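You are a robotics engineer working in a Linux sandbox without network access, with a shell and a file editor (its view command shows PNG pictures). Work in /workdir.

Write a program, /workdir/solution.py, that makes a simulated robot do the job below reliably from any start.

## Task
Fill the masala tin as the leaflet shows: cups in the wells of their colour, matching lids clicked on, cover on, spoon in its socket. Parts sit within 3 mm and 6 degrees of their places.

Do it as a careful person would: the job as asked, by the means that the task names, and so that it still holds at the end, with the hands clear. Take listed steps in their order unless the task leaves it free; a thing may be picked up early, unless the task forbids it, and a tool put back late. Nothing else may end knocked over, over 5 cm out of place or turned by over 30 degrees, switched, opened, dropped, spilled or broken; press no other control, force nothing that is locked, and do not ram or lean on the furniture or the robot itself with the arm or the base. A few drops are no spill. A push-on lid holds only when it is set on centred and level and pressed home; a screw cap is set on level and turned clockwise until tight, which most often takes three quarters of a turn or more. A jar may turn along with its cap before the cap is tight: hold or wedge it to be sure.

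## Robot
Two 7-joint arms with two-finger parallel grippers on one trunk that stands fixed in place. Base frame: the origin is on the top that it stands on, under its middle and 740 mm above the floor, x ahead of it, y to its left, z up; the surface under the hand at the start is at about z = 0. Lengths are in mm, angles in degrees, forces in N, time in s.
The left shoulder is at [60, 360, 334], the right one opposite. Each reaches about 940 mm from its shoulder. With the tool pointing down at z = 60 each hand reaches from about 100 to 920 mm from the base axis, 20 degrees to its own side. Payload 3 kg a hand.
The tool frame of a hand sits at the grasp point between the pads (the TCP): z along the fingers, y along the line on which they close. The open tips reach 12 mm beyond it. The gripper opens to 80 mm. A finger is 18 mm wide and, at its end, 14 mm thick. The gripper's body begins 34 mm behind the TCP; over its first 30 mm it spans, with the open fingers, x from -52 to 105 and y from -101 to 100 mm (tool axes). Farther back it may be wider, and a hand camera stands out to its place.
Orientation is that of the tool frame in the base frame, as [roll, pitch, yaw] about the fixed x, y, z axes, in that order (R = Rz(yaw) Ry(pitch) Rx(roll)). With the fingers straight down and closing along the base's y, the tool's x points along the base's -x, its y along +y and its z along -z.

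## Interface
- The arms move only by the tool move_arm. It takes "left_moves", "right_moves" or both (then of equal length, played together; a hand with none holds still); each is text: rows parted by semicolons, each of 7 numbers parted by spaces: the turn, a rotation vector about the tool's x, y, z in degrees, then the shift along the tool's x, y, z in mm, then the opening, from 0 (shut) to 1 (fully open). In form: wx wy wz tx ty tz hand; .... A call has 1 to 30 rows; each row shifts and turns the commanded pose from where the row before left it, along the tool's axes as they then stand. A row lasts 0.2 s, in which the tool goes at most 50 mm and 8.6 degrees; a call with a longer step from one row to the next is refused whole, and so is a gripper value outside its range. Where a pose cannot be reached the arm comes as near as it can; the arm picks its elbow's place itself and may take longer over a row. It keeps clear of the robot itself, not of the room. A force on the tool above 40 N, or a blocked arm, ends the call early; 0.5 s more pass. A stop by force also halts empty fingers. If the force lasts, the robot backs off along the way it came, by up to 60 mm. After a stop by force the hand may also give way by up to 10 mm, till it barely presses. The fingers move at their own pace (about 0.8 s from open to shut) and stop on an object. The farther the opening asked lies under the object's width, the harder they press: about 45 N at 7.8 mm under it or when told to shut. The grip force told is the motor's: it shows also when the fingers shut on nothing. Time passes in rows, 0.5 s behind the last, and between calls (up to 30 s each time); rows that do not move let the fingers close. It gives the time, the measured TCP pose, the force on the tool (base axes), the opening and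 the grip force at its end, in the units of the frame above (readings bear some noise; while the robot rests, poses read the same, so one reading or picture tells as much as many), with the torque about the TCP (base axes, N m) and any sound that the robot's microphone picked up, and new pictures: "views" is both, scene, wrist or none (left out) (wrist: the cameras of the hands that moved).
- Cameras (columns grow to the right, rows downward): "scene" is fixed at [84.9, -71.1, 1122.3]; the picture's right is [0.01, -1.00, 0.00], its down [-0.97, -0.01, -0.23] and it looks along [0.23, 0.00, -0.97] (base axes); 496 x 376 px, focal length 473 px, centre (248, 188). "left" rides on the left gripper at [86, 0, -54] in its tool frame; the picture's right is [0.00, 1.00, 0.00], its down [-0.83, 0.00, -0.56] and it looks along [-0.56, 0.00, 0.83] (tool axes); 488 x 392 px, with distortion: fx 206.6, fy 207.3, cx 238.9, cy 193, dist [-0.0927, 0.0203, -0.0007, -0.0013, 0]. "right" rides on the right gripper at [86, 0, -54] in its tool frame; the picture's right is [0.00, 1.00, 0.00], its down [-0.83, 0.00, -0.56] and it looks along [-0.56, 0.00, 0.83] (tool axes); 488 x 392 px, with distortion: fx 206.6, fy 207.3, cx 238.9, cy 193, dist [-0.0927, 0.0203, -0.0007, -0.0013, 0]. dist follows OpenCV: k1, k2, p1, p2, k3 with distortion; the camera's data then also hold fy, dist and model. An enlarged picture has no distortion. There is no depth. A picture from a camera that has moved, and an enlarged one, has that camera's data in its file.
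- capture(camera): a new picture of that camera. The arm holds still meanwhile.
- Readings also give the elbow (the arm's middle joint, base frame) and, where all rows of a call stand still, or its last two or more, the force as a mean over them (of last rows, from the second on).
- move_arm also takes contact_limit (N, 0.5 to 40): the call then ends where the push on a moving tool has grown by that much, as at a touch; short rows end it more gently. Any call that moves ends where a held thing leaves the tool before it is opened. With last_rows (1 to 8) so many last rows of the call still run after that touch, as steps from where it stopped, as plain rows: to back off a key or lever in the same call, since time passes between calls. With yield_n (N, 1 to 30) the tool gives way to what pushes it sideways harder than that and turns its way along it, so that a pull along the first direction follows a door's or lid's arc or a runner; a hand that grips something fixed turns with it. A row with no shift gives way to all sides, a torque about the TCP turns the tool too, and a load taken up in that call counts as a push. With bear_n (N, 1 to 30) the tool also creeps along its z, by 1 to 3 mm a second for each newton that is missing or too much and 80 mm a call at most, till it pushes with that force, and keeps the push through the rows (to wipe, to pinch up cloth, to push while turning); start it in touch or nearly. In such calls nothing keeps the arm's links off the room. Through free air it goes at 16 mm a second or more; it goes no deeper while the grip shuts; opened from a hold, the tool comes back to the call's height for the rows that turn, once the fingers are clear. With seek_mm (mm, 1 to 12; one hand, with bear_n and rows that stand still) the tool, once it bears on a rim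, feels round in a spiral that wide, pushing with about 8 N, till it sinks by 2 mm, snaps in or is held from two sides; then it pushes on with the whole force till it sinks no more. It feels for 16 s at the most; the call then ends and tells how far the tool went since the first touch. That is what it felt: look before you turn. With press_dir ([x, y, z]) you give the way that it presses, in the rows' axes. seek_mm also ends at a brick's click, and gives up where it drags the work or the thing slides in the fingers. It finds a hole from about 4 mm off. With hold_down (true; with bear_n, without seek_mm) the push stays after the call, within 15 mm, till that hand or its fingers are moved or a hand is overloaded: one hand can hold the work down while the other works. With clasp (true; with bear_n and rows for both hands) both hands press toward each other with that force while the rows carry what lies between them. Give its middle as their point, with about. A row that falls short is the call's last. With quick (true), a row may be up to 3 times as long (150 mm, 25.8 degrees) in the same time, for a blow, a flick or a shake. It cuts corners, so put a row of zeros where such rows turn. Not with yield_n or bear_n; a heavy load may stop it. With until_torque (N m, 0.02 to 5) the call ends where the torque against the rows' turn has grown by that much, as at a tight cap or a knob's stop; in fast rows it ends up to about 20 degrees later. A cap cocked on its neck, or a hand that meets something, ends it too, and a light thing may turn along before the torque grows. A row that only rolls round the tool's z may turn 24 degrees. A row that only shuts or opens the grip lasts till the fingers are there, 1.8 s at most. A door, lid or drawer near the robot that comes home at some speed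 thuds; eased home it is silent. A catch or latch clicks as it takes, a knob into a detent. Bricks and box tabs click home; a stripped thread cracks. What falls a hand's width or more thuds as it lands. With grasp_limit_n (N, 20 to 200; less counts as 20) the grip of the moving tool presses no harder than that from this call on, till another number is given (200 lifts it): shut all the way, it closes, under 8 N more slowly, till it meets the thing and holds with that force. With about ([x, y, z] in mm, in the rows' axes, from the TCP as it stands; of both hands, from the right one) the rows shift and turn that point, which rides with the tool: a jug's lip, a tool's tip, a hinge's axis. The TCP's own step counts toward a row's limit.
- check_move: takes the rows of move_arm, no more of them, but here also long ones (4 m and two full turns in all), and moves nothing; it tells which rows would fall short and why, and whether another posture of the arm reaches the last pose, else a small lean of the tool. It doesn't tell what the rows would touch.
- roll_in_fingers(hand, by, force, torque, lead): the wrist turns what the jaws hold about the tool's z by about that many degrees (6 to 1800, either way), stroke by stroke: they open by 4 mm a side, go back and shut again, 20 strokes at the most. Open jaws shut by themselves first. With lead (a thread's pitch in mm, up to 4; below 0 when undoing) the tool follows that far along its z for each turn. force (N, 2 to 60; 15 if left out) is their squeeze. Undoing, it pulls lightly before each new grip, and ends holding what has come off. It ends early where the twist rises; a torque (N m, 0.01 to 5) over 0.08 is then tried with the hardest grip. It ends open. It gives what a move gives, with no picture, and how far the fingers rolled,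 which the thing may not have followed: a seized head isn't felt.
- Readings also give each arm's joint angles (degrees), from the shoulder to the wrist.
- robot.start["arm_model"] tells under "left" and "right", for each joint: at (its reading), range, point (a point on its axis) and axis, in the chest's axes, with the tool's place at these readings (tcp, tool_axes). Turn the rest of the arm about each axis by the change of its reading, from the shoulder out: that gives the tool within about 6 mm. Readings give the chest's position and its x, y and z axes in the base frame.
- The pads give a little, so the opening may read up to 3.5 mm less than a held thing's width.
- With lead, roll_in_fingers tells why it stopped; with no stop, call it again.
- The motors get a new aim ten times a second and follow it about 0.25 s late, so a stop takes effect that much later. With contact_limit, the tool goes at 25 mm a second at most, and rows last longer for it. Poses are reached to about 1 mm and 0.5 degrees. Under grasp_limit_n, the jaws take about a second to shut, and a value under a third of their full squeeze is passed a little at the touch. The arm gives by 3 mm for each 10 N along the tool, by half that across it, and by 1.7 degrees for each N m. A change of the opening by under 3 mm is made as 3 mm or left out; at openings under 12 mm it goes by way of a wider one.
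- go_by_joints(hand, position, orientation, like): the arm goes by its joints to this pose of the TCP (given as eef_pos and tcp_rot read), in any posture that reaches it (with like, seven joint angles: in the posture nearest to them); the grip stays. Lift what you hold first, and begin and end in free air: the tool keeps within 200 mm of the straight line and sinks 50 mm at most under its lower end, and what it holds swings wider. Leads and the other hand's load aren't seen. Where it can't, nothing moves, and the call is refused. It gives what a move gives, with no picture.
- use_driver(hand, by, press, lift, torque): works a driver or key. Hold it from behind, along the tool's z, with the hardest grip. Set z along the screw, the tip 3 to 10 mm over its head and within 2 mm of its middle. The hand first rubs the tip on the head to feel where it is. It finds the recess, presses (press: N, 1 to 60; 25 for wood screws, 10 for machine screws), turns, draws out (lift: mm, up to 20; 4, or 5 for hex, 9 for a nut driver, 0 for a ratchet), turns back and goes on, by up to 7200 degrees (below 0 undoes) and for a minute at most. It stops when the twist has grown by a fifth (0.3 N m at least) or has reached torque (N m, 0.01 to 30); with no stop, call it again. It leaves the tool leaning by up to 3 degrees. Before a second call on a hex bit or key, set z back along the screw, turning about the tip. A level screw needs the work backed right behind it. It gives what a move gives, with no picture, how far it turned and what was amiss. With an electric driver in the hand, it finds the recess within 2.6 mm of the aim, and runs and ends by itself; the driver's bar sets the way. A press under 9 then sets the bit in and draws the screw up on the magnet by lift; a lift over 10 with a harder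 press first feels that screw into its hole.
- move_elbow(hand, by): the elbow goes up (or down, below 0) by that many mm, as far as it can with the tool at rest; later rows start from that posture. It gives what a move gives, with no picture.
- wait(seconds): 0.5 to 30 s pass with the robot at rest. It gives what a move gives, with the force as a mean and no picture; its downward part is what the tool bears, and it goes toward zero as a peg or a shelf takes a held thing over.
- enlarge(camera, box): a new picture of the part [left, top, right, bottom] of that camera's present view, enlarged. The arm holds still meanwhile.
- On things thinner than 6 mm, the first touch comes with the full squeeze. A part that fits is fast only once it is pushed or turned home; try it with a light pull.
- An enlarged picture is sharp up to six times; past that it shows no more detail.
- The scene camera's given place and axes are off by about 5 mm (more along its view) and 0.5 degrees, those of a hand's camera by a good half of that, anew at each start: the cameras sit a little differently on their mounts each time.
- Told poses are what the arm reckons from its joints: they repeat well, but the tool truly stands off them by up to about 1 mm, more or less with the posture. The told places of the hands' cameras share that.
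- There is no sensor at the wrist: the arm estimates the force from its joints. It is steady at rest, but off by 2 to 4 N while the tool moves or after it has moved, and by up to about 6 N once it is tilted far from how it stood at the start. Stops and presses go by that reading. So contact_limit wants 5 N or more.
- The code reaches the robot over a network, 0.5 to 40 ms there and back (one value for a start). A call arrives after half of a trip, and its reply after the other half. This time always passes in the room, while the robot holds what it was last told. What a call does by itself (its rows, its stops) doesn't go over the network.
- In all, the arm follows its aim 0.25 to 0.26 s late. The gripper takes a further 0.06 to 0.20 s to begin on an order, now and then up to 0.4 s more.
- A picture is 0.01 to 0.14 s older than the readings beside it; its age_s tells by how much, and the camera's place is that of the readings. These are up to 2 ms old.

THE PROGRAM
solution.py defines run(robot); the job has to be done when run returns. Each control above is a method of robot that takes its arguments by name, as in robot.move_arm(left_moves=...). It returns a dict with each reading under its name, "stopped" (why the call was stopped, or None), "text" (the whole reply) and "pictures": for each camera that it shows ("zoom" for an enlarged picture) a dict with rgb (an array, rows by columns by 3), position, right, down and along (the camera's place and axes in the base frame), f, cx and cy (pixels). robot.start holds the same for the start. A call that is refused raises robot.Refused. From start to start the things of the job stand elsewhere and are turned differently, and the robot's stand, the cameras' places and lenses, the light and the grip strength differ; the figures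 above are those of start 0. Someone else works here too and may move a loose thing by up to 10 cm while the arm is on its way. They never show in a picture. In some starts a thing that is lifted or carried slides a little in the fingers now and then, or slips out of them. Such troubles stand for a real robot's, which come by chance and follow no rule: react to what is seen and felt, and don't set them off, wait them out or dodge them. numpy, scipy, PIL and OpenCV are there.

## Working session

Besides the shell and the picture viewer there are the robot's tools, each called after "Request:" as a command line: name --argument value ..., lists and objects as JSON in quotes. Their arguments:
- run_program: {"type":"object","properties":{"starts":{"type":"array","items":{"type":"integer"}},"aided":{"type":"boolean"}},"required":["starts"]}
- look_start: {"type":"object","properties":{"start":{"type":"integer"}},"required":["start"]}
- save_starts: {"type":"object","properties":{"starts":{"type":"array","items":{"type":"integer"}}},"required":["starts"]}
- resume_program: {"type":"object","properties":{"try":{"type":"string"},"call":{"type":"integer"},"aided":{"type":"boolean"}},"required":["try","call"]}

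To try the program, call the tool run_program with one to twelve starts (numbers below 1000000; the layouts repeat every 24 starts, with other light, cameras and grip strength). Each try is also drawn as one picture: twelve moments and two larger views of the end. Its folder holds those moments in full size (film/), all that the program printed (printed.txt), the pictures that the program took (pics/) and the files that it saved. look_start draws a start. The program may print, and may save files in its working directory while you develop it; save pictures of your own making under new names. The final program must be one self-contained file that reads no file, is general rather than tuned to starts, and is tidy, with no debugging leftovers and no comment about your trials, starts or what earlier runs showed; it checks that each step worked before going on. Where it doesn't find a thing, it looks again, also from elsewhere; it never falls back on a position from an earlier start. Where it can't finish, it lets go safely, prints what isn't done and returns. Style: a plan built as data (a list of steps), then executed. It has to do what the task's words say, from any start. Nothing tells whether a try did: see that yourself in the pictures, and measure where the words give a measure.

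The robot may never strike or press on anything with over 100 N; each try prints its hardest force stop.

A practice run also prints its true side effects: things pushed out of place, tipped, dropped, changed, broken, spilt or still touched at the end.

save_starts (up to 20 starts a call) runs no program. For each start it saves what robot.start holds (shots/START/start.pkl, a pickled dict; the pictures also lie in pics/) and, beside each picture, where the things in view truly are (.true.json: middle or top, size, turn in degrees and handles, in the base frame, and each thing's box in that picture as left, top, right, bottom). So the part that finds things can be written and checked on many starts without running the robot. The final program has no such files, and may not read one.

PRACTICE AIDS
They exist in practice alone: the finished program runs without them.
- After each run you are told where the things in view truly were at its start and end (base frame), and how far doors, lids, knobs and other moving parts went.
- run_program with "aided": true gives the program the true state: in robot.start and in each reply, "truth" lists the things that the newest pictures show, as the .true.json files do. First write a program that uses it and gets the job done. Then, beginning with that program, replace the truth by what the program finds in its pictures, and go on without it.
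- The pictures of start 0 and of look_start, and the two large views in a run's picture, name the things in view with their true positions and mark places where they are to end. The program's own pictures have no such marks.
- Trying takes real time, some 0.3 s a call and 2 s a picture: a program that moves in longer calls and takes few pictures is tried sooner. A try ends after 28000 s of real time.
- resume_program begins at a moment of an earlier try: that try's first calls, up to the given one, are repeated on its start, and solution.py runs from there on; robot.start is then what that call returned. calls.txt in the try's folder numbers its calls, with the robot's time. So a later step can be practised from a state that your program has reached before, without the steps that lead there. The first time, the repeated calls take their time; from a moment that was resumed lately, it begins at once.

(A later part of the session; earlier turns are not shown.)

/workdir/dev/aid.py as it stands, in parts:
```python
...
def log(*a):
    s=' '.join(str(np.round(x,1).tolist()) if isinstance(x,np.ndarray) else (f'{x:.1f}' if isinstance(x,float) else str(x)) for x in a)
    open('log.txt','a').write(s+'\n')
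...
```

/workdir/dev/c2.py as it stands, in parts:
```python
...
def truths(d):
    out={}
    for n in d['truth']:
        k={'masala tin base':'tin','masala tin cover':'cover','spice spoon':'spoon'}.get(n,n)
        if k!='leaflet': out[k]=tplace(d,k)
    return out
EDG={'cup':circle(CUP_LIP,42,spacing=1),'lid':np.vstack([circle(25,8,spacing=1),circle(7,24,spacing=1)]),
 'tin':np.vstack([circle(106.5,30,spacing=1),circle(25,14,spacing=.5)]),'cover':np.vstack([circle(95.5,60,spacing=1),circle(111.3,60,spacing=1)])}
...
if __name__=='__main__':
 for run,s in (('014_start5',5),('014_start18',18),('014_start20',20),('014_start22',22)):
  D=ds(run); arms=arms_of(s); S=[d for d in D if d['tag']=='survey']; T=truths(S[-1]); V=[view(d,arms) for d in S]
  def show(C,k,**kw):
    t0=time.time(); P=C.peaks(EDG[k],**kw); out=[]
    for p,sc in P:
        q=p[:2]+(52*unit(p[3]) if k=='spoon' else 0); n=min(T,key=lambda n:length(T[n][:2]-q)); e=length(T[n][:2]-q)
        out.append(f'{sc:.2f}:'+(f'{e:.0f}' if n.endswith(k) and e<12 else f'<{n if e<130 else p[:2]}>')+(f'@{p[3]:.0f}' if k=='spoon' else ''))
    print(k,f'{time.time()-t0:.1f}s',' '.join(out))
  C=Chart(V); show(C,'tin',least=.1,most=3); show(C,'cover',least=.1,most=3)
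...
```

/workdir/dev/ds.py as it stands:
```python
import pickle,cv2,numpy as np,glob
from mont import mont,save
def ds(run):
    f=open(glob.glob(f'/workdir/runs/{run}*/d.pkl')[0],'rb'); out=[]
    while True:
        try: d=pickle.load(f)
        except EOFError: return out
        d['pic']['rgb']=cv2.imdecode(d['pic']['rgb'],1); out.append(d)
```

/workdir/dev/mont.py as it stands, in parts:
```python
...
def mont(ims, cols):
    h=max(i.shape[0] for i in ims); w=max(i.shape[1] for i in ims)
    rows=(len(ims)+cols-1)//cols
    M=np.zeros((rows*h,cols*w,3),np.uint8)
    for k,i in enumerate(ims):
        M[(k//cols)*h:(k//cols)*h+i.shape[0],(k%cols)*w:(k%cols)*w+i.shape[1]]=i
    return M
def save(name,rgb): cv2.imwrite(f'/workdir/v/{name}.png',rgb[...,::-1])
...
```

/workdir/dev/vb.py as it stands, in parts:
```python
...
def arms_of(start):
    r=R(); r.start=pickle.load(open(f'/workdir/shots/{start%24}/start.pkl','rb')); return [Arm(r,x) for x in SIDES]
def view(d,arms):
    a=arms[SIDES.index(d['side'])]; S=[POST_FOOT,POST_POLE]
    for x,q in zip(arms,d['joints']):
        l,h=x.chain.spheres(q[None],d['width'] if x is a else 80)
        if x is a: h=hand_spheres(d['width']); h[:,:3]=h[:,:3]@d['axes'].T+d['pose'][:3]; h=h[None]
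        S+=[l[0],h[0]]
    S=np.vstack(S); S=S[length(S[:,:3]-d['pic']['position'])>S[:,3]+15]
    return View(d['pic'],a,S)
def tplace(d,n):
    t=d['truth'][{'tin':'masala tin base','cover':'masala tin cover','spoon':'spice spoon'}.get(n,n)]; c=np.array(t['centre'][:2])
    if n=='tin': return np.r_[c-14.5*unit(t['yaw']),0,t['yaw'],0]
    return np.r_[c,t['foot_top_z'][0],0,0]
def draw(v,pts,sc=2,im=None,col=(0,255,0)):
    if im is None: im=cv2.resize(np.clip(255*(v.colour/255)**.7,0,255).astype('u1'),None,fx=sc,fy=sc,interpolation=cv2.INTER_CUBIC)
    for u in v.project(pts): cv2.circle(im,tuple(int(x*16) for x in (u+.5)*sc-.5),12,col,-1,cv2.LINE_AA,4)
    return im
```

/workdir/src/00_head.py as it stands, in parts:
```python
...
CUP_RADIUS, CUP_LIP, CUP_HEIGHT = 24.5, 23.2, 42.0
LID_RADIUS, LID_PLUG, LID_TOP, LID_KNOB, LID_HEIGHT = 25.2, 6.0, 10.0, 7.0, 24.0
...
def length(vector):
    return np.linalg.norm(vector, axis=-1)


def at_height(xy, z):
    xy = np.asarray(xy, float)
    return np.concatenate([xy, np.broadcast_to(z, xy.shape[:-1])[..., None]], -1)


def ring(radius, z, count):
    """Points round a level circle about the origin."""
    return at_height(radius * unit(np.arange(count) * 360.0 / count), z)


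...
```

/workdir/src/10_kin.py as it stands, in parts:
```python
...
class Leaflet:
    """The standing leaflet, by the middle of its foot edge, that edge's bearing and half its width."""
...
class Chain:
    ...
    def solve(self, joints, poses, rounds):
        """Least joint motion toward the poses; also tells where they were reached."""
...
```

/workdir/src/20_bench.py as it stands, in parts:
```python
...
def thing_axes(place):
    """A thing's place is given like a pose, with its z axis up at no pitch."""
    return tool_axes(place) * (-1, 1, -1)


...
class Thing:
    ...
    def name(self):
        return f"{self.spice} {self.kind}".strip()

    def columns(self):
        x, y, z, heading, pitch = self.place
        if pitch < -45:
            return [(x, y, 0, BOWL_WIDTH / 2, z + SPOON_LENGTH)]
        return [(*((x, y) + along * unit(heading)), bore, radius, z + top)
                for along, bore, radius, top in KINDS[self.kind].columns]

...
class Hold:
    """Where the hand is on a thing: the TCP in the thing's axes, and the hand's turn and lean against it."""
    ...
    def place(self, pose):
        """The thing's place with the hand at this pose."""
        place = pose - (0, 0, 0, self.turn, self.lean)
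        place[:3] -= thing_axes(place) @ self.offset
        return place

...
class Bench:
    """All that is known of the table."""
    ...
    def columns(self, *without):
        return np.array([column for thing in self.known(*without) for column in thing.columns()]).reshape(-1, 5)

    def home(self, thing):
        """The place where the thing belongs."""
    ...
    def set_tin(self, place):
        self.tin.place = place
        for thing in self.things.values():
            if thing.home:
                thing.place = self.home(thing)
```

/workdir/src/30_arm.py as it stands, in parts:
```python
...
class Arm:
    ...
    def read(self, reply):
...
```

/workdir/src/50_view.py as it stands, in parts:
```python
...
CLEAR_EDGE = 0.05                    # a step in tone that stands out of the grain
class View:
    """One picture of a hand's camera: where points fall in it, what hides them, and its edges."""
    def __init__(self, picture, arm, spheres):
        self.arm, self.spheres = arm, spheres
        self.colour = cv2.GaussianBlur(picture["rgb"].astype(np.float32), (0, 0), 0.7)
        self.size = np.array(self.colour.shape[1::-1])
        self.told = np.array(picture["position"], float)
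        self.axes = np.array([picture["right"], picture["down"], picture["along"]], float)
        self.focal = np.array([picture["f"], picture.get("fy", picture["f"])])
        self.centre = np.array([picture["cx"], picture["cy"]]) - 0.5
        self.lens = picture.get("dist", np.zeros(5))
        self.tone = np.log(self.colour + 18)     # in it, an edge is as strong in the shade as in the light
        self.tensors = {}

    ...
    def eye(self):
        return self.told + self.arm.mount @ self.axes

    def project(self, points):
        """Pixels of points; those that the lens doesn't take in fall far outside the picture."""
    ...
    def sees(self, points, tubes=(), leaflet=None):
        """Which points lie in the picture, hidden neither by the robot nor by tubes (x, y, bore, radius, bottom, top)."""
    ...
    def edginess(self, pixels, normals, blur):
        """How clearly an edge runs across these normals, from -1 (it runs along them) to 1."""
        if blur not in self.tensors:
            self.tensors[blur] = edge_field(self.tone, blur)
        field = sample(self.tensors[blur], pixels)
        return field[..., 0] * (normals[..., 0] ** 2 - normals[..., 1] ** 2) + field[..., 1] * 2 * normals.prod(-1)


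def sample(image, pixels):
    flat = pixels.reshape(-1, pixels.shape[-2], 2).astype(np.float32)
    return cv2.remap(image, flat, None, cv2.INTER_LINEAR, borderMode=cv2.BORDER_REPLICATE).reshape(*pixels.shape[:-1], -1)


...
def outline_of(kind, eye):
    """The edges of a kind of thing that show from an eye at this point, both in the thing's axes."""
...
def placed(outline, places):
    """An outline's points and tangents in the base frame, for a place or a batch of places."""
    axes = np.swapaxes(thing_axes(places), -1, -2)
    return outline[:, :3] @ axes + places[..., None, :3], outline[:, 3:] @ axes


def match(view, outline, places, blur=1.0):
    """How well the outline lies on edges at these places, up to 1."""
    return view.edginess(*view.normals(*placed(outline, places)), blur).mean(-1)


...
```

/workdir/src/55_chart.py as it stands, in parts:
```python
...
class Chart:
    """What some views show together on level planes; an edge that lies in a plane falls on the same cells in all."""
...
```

```bash
cd /workdir && python3 - <<'E'
s=open('src/50_view.py').read()
i=s.index('def match(view')
s=s[:i]+'''class Sight:
    """The edges of a thing at about this place that some views should show, and their fit to the pictures."""

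    def __init__(self, views, kind, place, tubes=(), leaflet=None):
        self.place, self.parts, self.share = np.array(place, float), [], 0.0
        for view in views:
            outline = outline_of(kind, (view.eye - place[:3]) @ thing_axes(place))
            points = placed(outline, place)[0]
            shown = view.sees(points, tubes, leaflet)
            self.share = max(self.share, shown.mean())
            if shown.sum() > 8:
                self.parts.append((view, outline[shown], view.scale(points[shown].mean(0))))
        self.lever = np.r_[1, 1, 1, 2 * [np.radians(np.sqrt((outline[:, :3] ** 2).sum(1).mean()))]]

    def match(self, places, step=0.0):
        """How well the edges lie on the pictures' at these places (which are step mm apart), up to 1."""
        total, count = np.zeros(places.shape[:-1]), 0
        for view, outline, scale in self.parts:
            blur = 2 ** (np.round(2 * np.log2(max(1, 0.6 * step * scale))) / 2)
            outline = outline[::1 + len(outline) // 90] if step else outline
            total += view.edginess(*view.normals(*placed(outline, places)), blur).sum(-1)
            count += len(outline)
        return total / max(count, 1)

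    @property
    def score(self):
        return float(self.match(self.place))

    def search(self, span):
        """Go to the best place within this span of each of its five numbers, from coarse to fine."""
        span = np.array(span, float)
        extents = (2 * span * self.lever)[span > 0]
        step = max(1.5, (extents.prod() / 2500) ** (1 / len(extents)))
        counts = 2 * np.ceil(span * self.lever / step).astype(int) + 1
        places = self.place + np.array(list(product(*map(np.linspace, -span, span, counts))))
        around = np.array(list(product(*[(-1, 0, 1) if free else (0,) for free in span]))) / self.lever
        while True:
            places = places[np.argsort(-self.match(places, step))[:600 // len(around) // 4 + 4]]
            if step <= 1.5:
                self.place = places[0]
                return self
            step /= 2
            places = (places[:, None] + step * around).reshape(-1, 5)

    def refine(self, spread):
        """Pull the edges onto those near them; spread tells how far each number of the place may be off."""
        guess, spread = self.place, np.array(spread, float)
        for reach in (2.2, 1.6, 1.2, 0.9, 0.7, 0.6):
            stiffness, pull = np.eye(5), (guess - self.place) / (spread + 1e-9)
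            for view, outline, scale in self.parts:
                pixels, normals = view.normals(*placed(outline, self.place))
                offsets, weights = view.nearest_edges(pixels, normals, max(reach * scale, 1.5))
                nudged = view.project(placed(outline, self.place + 0.05 * np.eye(5))[0])
                rates = ((nudged - pixels) * normals).sum(-1).T / (0.05 * scale) * spread
                weighted = rates.T * weights * min(scale, 1.5) ** 2
                stiffness, pull = stiffness + weighted @ rates, pull + weighted @ offsets / scale
            self.place = self.place + np.linalg.solve(stiffness, pull) * spread
        return self


'''
s=s.replace('''

def sample(image''','''
    def nearest_edges(self, pixels, normals, reach):
        """How many pixels along each normal the likeliest edge lies, and how much to make of it."""
        steps = np.arange(-int(2 * reach) - 2, int(2 * reach) + 3) / 2
        profiles = sample(self.tone, pixels[:, None] + steps[:, None] * normals[:, None])
        slopes, steps = length(profiles[:, 4:] - profiles[:, :-4]), steps[2:-2]
        peaks = np.zeros_like(slopes)
        peaks[:, 1:-1] = slopes[:, 1:-1] * (slopes[:, 1:-1] >= np.maximum(slopes[:, 2:], slopes[:, :-2]))
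        peaks = peaks ** 2 / (peaks ** 2 + (3 * CLEAR_EDGE) ** 2) * (1 - (steps / (reach + 0.5)) ** 2) ** 2
        return steps[peaks.argmax(1)], peaks.max(1)

    def tones(self, points, tubes=(), leaflet=None):
        """The tones at those of the points that it sees."""
        points = points[self.sees(points, tubes, leaflet)]
        return sample(self.tone, self.project(points)) if len(points) else np.zeros((0, 3))

    def balance(self, tubes, leaflet):
        """Take the camera's cast and exposure out of the tones, by what the bare table looks like."""
        table = at_height(np.array(list(product(range(100, 600, 15), range(-600, 600, 15)))), 0)
        tones = self.tones(table[length(table - self.eye) < 2.5 * self.eye[2]], tubes, leaflet)
        if len(tones) > 20:
            self.tone -= np.median(tones, 0)


def sample(image''',1)
s=s.replace('''        self.colour = cv2.GaussianBlur(picture["rgb"].astype(np.float32), (0, 0), 0.7)
        self.size = np.array(self.colour.shape[1::-1])
''','''        self.size = np.array(picture["rgb"].shape[1::-1])
''').replace('''        self.tone = np.log(self.colour + 18)     # in it, an edge is as strong in the shade as in the light
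''','''        # Tones are logarithms of the colours, so that an edge is as strong in the shade as in the light.
        self.tone = np.log(cv2.GaussianBlur(picture["rgb"].astype(np.float32), (0, 0), 0.7) + 18)
''')
open('src/50_view.py','w').write(s)
s=open('dev/vb.py').read()
s=s.replace("return View(d['pic'],a,S)","v=View(d['pic'],a,S); v.colour=d['pic']['rgb'].astype('f4'); return v")
open('dev/vb.py','w').write(s)
E
cd dev; cat > c1.py <<'E'
from vb import *
def calib(D,arms,show=False):
  for a in arms:
    rows=[];rhs=[]
    for d in D:
        if d['tag'].startswith('calib') and d['side']==a.side:
            v=view(d,arms); p0=tplace(d,'tin'); s=Sight([v],'tin',p0).search((9,9,9,0,0)).refine((10,10,10,5,0)); p=s.place
            rows.append(np.c_[-v.axes.T,np.eye(3)[:,:2]]); rhs.append((p-p0)[:3])
    x=np.linalg.lstsq(np.vstack(rows),np.hstack(rhs),rcond=None)[0]; a.mount=x[:3]
    if show: print(a.side,x,'res',np.abs(np.vstack(rows)@x-np.hstack(rhs)).max().round(2),s.score)
E
cat > c3.py <<'E'
from c2 import *
def patches(kind,place,eye):
    if kind=='lid': return [np.vstack([ring(r,LID_TOP,16) for r in (15,20)])+place[:3]]
    w=np.vstack([ring(CUP_RADIUS,z,24) for z in (14,22,30,36)]); n=w*(1,1,0)/CUP_RADIUS; ray=eye-place[:3]-w
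    return [w[(n*ray).sum(1)>.2*length(ray)]+place[:3], np.vstack([ring(r,CUP_HEIGHT,10) for r in (5,11)])+place[:3]]
COL={}
for run,s in (('014_start5',5),('014_start18',18),('014_start20',20),('014_start22',22)):
  D=ds(run); arms=arms_of(s); S=[d for d in D if d['tag']=='survey']; T=truths(S[-1]); V=[view(d,arms) for d in S]
  calib(D,arms,True); lf=Leaflet(np.array([625,T['tin'][1]+25.]),90,235); tubes=[(*T['tin'][:2],0,114,0,30),(*T['cover'][:2],0,112,0,60)]
  for v in V: v.balance(tubes,lf)
  C=Chart(V,tubes,lf)
  for k in ('cup','lid'):
    out=[]; t0=time.time()
    for p,sc in C.peaks(EDG[k],least=.3,most=11):
        g=Sight(V,k,p,tubes,lf).search((7,7,0,0,0)).refine((5,5,0,0,0)); q=g.place[:2]
        n=min(T,key=lambda n:length(T[n][:2]-q)); e=length(T[n][:2]-q); ok=n.endswith(k) and e<12
        out.append(f'{g.score:.2f}:'+(f'{e:.0f}' if ok else f'<{n if e<130 else p[:2]}>'))
        if ok:
            P=[[v.tones(x,tubes,lf) for x in patches(k,g.place,v.eye)] for v in V]
            COL.setdefault(n,[]).append(np.hstack([np.median(np.vstack(x),0) for x in zip(*P)]))
    print(k,f'{time.time()-t0:.1f}s',' '.join(out))
np.set_printoptions(precision=2)
for n in sorted(COL,key=lambda n:n[-3:]+n): print(n,np.mean(COL[n],0),'sd',np.std(COL[n],0))
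E
python3 c3.py
```

```text
left [-0.1  1.2  2.  -1.6  0.2] res 0.39 0.7457666320409847
right [-0.4 -1.9  4.9 -0.5  0.3] res 0.3 0.5820576303730677
cup 1.0s 0.71:2 0.66:1 0.63:2 0.72:1 0.69:1 0.58:1 0.39:<turmeric lid> 0.62:1 0.04:<[ 768. -482.]> 0.11:<[ 516. -658.]> 0.28:<coriander cup>
lid 1.6s 0.77:3 0.74:2 0.73:3 0.72:1 0.68:1 0.62:2 0.58:2 0.44:<chilli cup> 0.44:<cumin cup> 0.40:<fennel cup> 0.37:<chilli cup>
left [-2.4 -3.   5.1  0.1  1.1] res 0.21 0.3959481195595891
right [-1.9 -0.9  2.8  0.1  0. ] res 0.33 0.7136346488349573
cup 1.2s 0.81:5 0.76:2 0.72:3 0.72:2 0.63:2 0.62:4 0.60:4 0.22:<masala lid> 0.41:<tin> 0.46:<masala lid> 0.14:<[ 510. -690.]>
lid 2.0s 0.89:1 0.83:<fennel lid> 0.81:2 0.85:2 0.67:0 0.68:1 0.69:0 0.52:<chilli cup> 0.44:<masala cup> 0.45:<cumin cup> 0.43:<turmeric cup>
left [-1.9 -1.9 -1.2  0.2  0.1] res 0.43 0.6751614605104893
right [-1.4 -1.7  0.4 -0.6  0.2] res 0.4 0.7329670681799931
cup 1.2s 0.75:2 0.69:2 0.69:4 0.67:1 0.66:2 0.62:5 0.60:6 0.19:<[508. 746.]> 0.19:<cumin cup> 0.34:<[ 76. 434.]> 0.37:<tin>
lid 1.4s 0.83:<mustard lid> 0.84:1 0.74:1 0.80:1 0.79:2 0.66:2 0.58:2 0.50:<chilli cup> 0.46:<turmeric cup> 0.41:<cumin cup> 0.42:<fennel cup>
left [ 1.7 -3.   2.9  0.7  0.5] res 0.28 0.45950087415316115
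right [ 0.8 -0.4  1.3  1.4 -0.6] res 0.56 0.8212130328307431
cup 1.2s 0.78:3 0.42:<cumin lid> 0.71:3 0.71:2 0.71:4 0.62:4 0.60:2 0.55:2 0.26:<masala lid> 0.41:<tin> 0.34:<tin>
lid 1.0s 0.90:1 0.81:2 0.80:2 0.78:2 0.76:2 0.81:1 0.77:1 0.45:<chilli cup> 0.44:<masala cup> 0.40:<masala cup> 0.41:<coriander cup>
chilli cup [-0.21 -0.9  -0.92  0.05 -0.69 -0.74] sd [0.02 0.08 0.07 0.04 0.02 0.02]
coriander cup [-0.94 -0.54  0.07 -0.04  0.02 -0.16] sd [0.07 0.07 0.13 0.12 0.12 0.11]
cumin cup [-0.97 -0.92 -0.82 -0.41 -0.35 -0.45] sd [0.02 0.02 0.01 0.04 0.03 0.03]
fennel cup [-0.85 -0.3  -0.62 -0.11  0.14 -0.09] sd [0.01 0.05 0.06 0.07 0.08 0.07]
masala cup [ 0.09  0.27  0.44  0.1  -0.24 -0.69] sd [0.02 0.01 0.01 0.06 0.04 0.04]
mustard cup [-0.56 -0.71 -0.01 -0.79 -0.78 -0.65] sd [0.03 0.05 0.08 0.06 0.04 0.04]
turmeric cup [ 0.04  0.06 -0.88  0.4   0.36 -0.9 ] sd [0.03 0.06 0.07 0.06 0.06 0.05]
chilli lid [ 0.34 -0.33 -0.15] sd [0.02 0.04 0.04]
coriander lid [-0.38  0.1   0.75] sd [0.18 0.12 0.06]
cumin lid [-0.66 -0.45 -0.25] sd [0.08 0.09 0.07]
fennel lid [-0.45  0.23  0.02] sd [0.05 0.05 0.06]
masala lid [0.42 0.66 0.86] sd [0.09 0.09 0.1 ]
mustard lid [-0.13 -0.18  0.59] sd [0.04 0.05 0.03]
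turmeric lid [ 0.52  0.63 -0.17] sd [0.02 0.02 0.09]
```

```bash
cd /workdir/dev; cat > c4.py <<'E'
from c2 import *
def tube(t): return [(x,y,b,r,t.place[2],top) for x,y,b,r,top in t.columns()]
for run,s in (('014_start5',5),('014_start18',18),('014_start20',20)):
  D=ds(run); arms=arms_of(s); calib(D,arms); R={}
  for i,d in enumerate(D):
    if d['tag'].startswith('over ') and D[i+1]['tag'].startswith('overz'):
        b=Bench(); t=b.things[d['tag'][5:]]; p=Hold(*d['hold']).place(d['pose']); t.place=p; b.tin.place=tplace(d,'tin')
        for n in d['home']: b.things[n].home=True
        b.set_tin(b.tin.place); others=[u for n in d['home'] for u in tube(b.things[n])]+tube(b.tin)[:1]; out=[]; res=[]
        p[3]=d['pose'][3]
        for e in (d,D[i+1]):
            v=view(e,arms)
            h=Sight([v],t.kind,p).search((4,4,0,0,0)).refine((3,3,1,0,3))
            held=tube(t) if t.kind!='cover' else [(*p[:2],95,113,p[2],p[2]+60),(*p[:2],0,15,p[2]+60,p[2]+86)]
            if t.kind=='lid':
                c=b.things[t.spice+' cup']; g=Sight([v],'cup',c.place,[u for n in d['home'] if n!=c.name for u in tube(b.things[n])]+held+[(*c.place[:2],0,40,0,14)]+tube(b.tin)[:1]).search((5,5,0,0,0)).refine((3,3,1,0,0)); goal=g.place; g0=c.place
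            else:
                g=Sight([v],'tin',b.tin.place,others+held).search((6,6,0,3,0)).refine((5,5,1,3,0)); g0=b.home(t); k=b.tin.place; b.tin.place=g.place; goal=b.home(t); goal[2]+=g.place[2]; b.tin.place=k
            A=thing_axes(p*(1,1,1,1,0)); res.append((goal-h.place)[:3]@A)
            out.append(f'h{(h.place-p)[:3]@A}{h.place[4]-p[4]:5.1f} {h.score:.2f} g{(goal-g0)[:3]@A} {g.score:.2f}')
        print(f'{t.name[:3]} {t.kind[:3]} {d["side"][0]}',' | '.join(out),'D',res[0]-res[1])
E
python3 c4.py | sed 's/  */ /g'
```

```text
mas cup l h[-0.6 0.8 1.3] 1.1 0.72 g[-1.3 -0.2 0.6] 0.79 | h[-0.8 1.1 2.1] 0.1 0.71 g[-1.4 -0.2 1. ] 0.80 D [-0.1 0.2 0.4]
fen cup l h[0.6 0.2 0.8] 0.5 0.66 g[-0.4 -1.1 0.9] 0.86 | h[1.2 0.5 0.1] 0.7 0.51 g[-0.1 -1. 0.5] 0.85 D [ 0.3 0.3 -0.4]
chi cup r h[-0.2 -0.3 0.1] -0.3 0.80 g[ 0.6 -0.6 0. ] 0.77 | h[-0.2 -0.4 0.9] -1.0 0.84 g[ 0.7 -0.6 0.2] 0.76 D [-0.2 -0.1 0.5]
tur cup r h[-0.9 -1.2 0.6] -0.3 0.84 g[ 0.2 -1. 0.1] 0.66 | h[-1.1 -1.4 1.3] -1.1 0.90 g[ 0.1 -1. 0.5] 0.69 D [-0. -0.2 0.3]
cor cup l h[ 0.7 -0.5 1. ] 0.9 0.73 g[-0.2 -1.8 0.3] 0.69 | h[ 0.2 -0.9 1.5] 0.2 0.82 g[-0.8 -1.5 1. ] 0.70 D [ 0.2 -0.6 -0.1]
cum cup r h[-2.2 -0.4 0.3] -0.3 0.65 g[ 0.2 -0.1 -0.3] 0.80 | h[-2.6 -0.3 1.1] -0.3 0.63 g[ 0.1 -0.3 -0.1] 0.83 D [-0.2 0.3 0.6]
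mus cup l h[0.2 1.1 0.7] 0.9 0.70 g[0.1 0.5 0.1] 0.74 | h[-0. 0.9 0.6] 1.2 0.63 g[ 0.1 0.4 -0.3] 0.66 D [-0.3 -0.2 0.2]
fen lid l h[ 1.3 -1.3 0.2] -1.3 0.33 g[ 1.9 -0.2 -1.1] 0.72 | h[ 1. -1.3 0.5] -1.3 0.47 g[-0.7 -1.5 1.2] 0.78 D [ 2.2 1.4 -2. ]
chi lid r h[ 2.9 -0.5 0.2] 1.0 0.48 g[ 1.6 -1. -1.7] 0.78 | h[ 3.7 -0.1 0.2] -0.7 0.48 g[-0.5 0.1 0.3] 0.84 D [ 3. -0.7 -2.1]
tur lid l h[ 6.3 -1. 0.2] -1.6 0.42 g[ 0.7 -0.6 0.1] 0.80 | h[ 6.3 -0.9 0.1] -1.6 0.43 g[-1.3 0.3 1.1] 0.89 D [ 2.1 -0.8 -1.1]
cor lid r h[-0.1 0.4 -0.3] -1.9 0.54 g[-1.1 0.7 0.8] 0.79 | h[3.3 0.5 0.3] -0.7 0.47 g[-0.6 0.8 0.5] 0.87 D [2.9 0. 0.9]
cum lid r h[ 3.6 -0.8 0.2] -1.7 0.52 g[ 1.3 0.8 -0.8] 0.82 | h[ 3.6 -0.8 0.2] -1.8 0.50 g[0.3 0.3 0.1] 0.78 D [ 0.9 0.4 -0.9]
mus lid l h[-0.1 -0.3 0.9] -0.9 0.45 g[1.4 1.4 0.1] 0.76 | h[ 6.2 -0.7 0. ] -1.7 0.46 g[0.7 0.8 0.8] 0.74 D [ 7.1 0.2 -1.6]
cov cov r h[-0.5 -0.9 0. ] -0.5 0.81 g[ 0.8 0.3 -0.7] 0.63 | h[ 0.3 -0.8 -0.2] -0.6 0.76 g[ 1. 0.3 -0.7] 0.66 D [ 0.6 0. -0.3]
mas cup l h[-2.6 0.4 1.5] 0.5 0.66 g[-1.4 0.3 0.3] 0.84 | h[-1.7 0.3 1.7] -0.4 0.68 g[-1.9 0.2 1. ] 0.82 D [ 1.3 0. -0.6]
fen cup l h[-0.3 0.2 0.9] -0.2 0.72 g[-1.8 -0.3 0.6] 0.86 | h[-0.5 -0.1 1.5] -0.6 0.79 g[-1.5 -0.6 0.4] 0.81 D [-0.6 0.1 0.8]
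chi cup r h[-1.1 1.2 0.7] 0.4 0.76 g[0. 0.2 0.7] 0.76 | h[-0.7 1.3 0.8] -0.2 0.78 g[0.5 0.2 0.5] 0.77 D [-0.1 0.1 0.3]
tur cup l h[0.4 0.8 1. ] 0.2 0.81 g[-0.2 0.7 0.6] 0.86 | h[0.4 0.8 1.6] -0.7 0.85 g[-0. 0.5 0.5] 0.88 D [-0.1 0.2 0.8]
cor cup l h[-1.5 -0.7 0.6] 0.2 0.81 g[-1.6 0.3 0.4] 0.69 | h[-1.9 -0.9 1.3] -0.6 0.86 g[-1.6 0.3 0.9] 0.67 D [-0.4 -0.3 0.2]
cum cup r h[ 0. -0.7 0.6] 0.3 0.63 g[-1.2 0.3 0.3] 0.82 | h[-0.5 -0.6 1.3] -0.2 0.67 g[-1.1 0.3 0.4] 0.88 D [-0.7 0.2 0.7]
mus cup l h[0.5 0.6 0.7] 0.1 0.73 g[0.2 0.8 0.4] 0.78 | h[-0.4 0.1 1.6] -0.6 0.80 g[-0.5 0.7 0.8] 0.67 D [-0.2 -0.4 0.5]
mas lid l h[3.3 0.4 0.7] -0.5 0.47 g[ 0.1 -0. 2.5] 0.88 | h[4. 0.2 0.5] -0.9 0.44 g[ 0.4 -0.1 0.7] 0.83 D [ 0.3 -0.2 1.5]
chi lid r h[ 2. -1.5 0.6] -0.1 0.39 g[ 0.4 2.9 -0.8] 0.82 | h[ 3.5 -0.9 0.5] 0.3 0.49 g[-0.2 2.6 0. ] 0.83 D [ 2. 0.9 -0.9]
tur lid r h[ 3.7 -0. -0. ] -0.7 0.36 g[ 0.6 -1.8 -1. ] 0.82 | h[ 2.5 -0.3 0.6] 0.7 0.42 g[ 0. -0. 0.6] 0.77 D [-0.5 -2.1 -0.9]
cum lid l h[ 4.4 -0.1 -0.3] -0.7 0.53 g[0.4 1.3 0.2] 0.67 | h[ 3.3 -0.2 0.1] -0.1 0.43 g[ 0.4 0.5 -0.1] 0.78 D [-1.2 0.7 0.6]
mus lid l h[-0.7 0.2 0.4] -1.0 0.48 g[ 1.9 0.7 -0.8] 0.81 | h[5.2 1.3 0.3] -2.7 0.41 g[-0.1 -0.2 0.9] 0.90 D [ 7.8 2. -1.7]
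cov cov r h[-0.9 -1.6 -0.1] 0.1 0.77 g[ 0.4 -0.6 -0.7] 0.61 | h[-0.9 -1.8 -0.2] -0.2 0.78 g[ 0.3 -0.6 -0.5] 0.66 D [ 0.1 -0.3 -0.2]
mas cup l h[0.2 1.2 0.7] 0.5 0.68 g[-0.1 0.2 0.3] 0.82 | h[-0. 1.5 1.3] -0.1 0.65 g[-0.2 0.2 0.9] 0.84 D [-0. 0.3 -0. ]
fen cup r h[0.9 0.4 0.7] -0.1 0.70 g[-0.1 0.2 0.5] 0.75 | h[0.2 0.6 1.4] -0.5 0.79 g[0.1 0.1 0.9] 0.73 D [-0.9 0.3 0.3]
chi cup r h[2.4 0.3 0.2] -0.1 0.75 g[-0.1 0.2 1.1] 0.77 | h[1.2 0.6 0.5] 0.4 0.68 g[1. 0.1 1. ] 0.77 D [-2.3 0.4 0.3]
tur cup l h[4.2 2.5 0.7] -0.8 0.45 g[ 0.3 -0.3 0.1] 0.71 | h[3. 0.4 0.3] 0.6 0.29 g[-0.4 -0.2 0.8] 0.67 D [-0.5 -2.2 -1. ]
cor cup l h[0.4 1.7 0.5] 0.4 0.74 g[-0.3 -0.1 0.3] 0.67 | h[0.5 0.8 0.4] 0.4 0.73 g[-0.4 -0.2 0.9] 0.68 D [ 0.2 -0.8 -0.7]
cum cup l h[0.9 1.4 0.8] 0.5 0.68 g[ 0.3 -0.2 0.5] 0.78 | h[1.4 1.5 0.3] 0.6 0.68 g[ 0.2 -0.3 0.8] 0.79 D [ 0.6 0.2 -0.8]
mus cup l h[0.6 0.9 1. ] 0.6 0.73 g[ 0.1 -0.2 0.6] 0.75 | h[1.3 1. 0.3] 0.8 0.67 g[-0.3 -0. 1.1] 0.64 D [ 1. -0. -1.2]
mas lid r h[ 4.3 -0.1 -0.6] -0.1 0.18 g[ 2.7 -1.3 -0.4] 0.77 | h[1. 0.7 0.9] -1.7 0.38 g[0.8 0.2 1.3] 0.76 D [-1.5 -0.7 -0.3]
chi lid r h[ 5.7 0.4 -0.2] -1.4 0.45 g[ 2.5 -1. -0.9] 0.80 | h[4.8 0.7 0.3] 0.1 0.48 g[ 2.1 1.1 -0.2] 0.82 D [-0.4 -1.8 -0.2]
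tur lid r h[ 5. 0.8 -0.2] -0.4 0.33 g[3.2 3.8 0.2] 0.60 | h[3.5 1.2 0.3] 1.5 0.42 g[ 1.3 4.1 -0.1] 0.49 D [0.4 0.1 0.8]
cum lid l h[ 1.3 1.4 -0.3] -0.8 0.41 g[ 1.2 1.7 -0.8] 0.79 | h[0.7 1.4 0. ] -0.8 0.53 g[ 0.5 1.6 -0.2] 0.82 D [ 0.2 0.1 -0.3]
mus lid r h[ 1.7 1.3 -0.2] -1.8 0.41 g[ 1.8 -0.7 -0.9] 0.76 | h[5.4 1.4 0.2] -0.3 0.42 g[-1.7 0.4 -0.3] 0.76 D [ 7.2 -1.1 -0.2]
cov cov r h[-0.4 0.5 0.2] -0.0 0.80 g[-0.2 -0. -0.2] 0.58 | h[-0.4 0.2 0.3] 0.1 0.67 g[-0.2 0. -0.1] 0.64 D [ 0.1 -0.3 0.1]
```

```bash
cd /workdir/dev; cat > t1.py <<'E'
from c2 import *
D=ds('014_start18'); arms=arms_of(18); calib(D,arms); ims=[]
for tag in ('overz turmeric lid','overz mustard lid'):
    d=[d for d in D if d['tag']==tag][-1]; p=Hold(*d['hold']).place(d['pose']); p[3]=d['pose'][3]; v=view(d,arms); print(d['hold'],p,d['truth'][tag[6:]])
    s=Sight([v],'lid',p); im=draw(v,placed(s.parts[0][1],p)[0],2); ims.append(im[::-1,::-1])
save('a',mont(ims,2))
E
python3 t1.py
```

```text
(array([-0.3, -0.4, 24.3]), np.float64(0.2999999999999545), np.float64(0.0)) [ 420.3 -121.2   75.6  464.5    0. ] {'name': 'turmeric lid', 'centre': [421.0, -122.0, 88.0], 'size': [50.0, 50.0, 24.0], 'yaw': -170.0, 'tilt': 0, 'foot_top_z': [76.0, 100.0]}
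(array([ 0.1, -0. , 24.3]), np.float64(-0.09947640308524797), np.float64(0.3000004569183584)) [ 281.5 -119.9   76.7  299.3   -0.1] {'name': 'mustard lid', 'centre': [281.0, -120.0, 89.0], 'size': [50.0, 50.0, 24.0], 'yaw': -86.0, 'tilt': 0, 'foot_top_z': [77.0, 101.0]}
```

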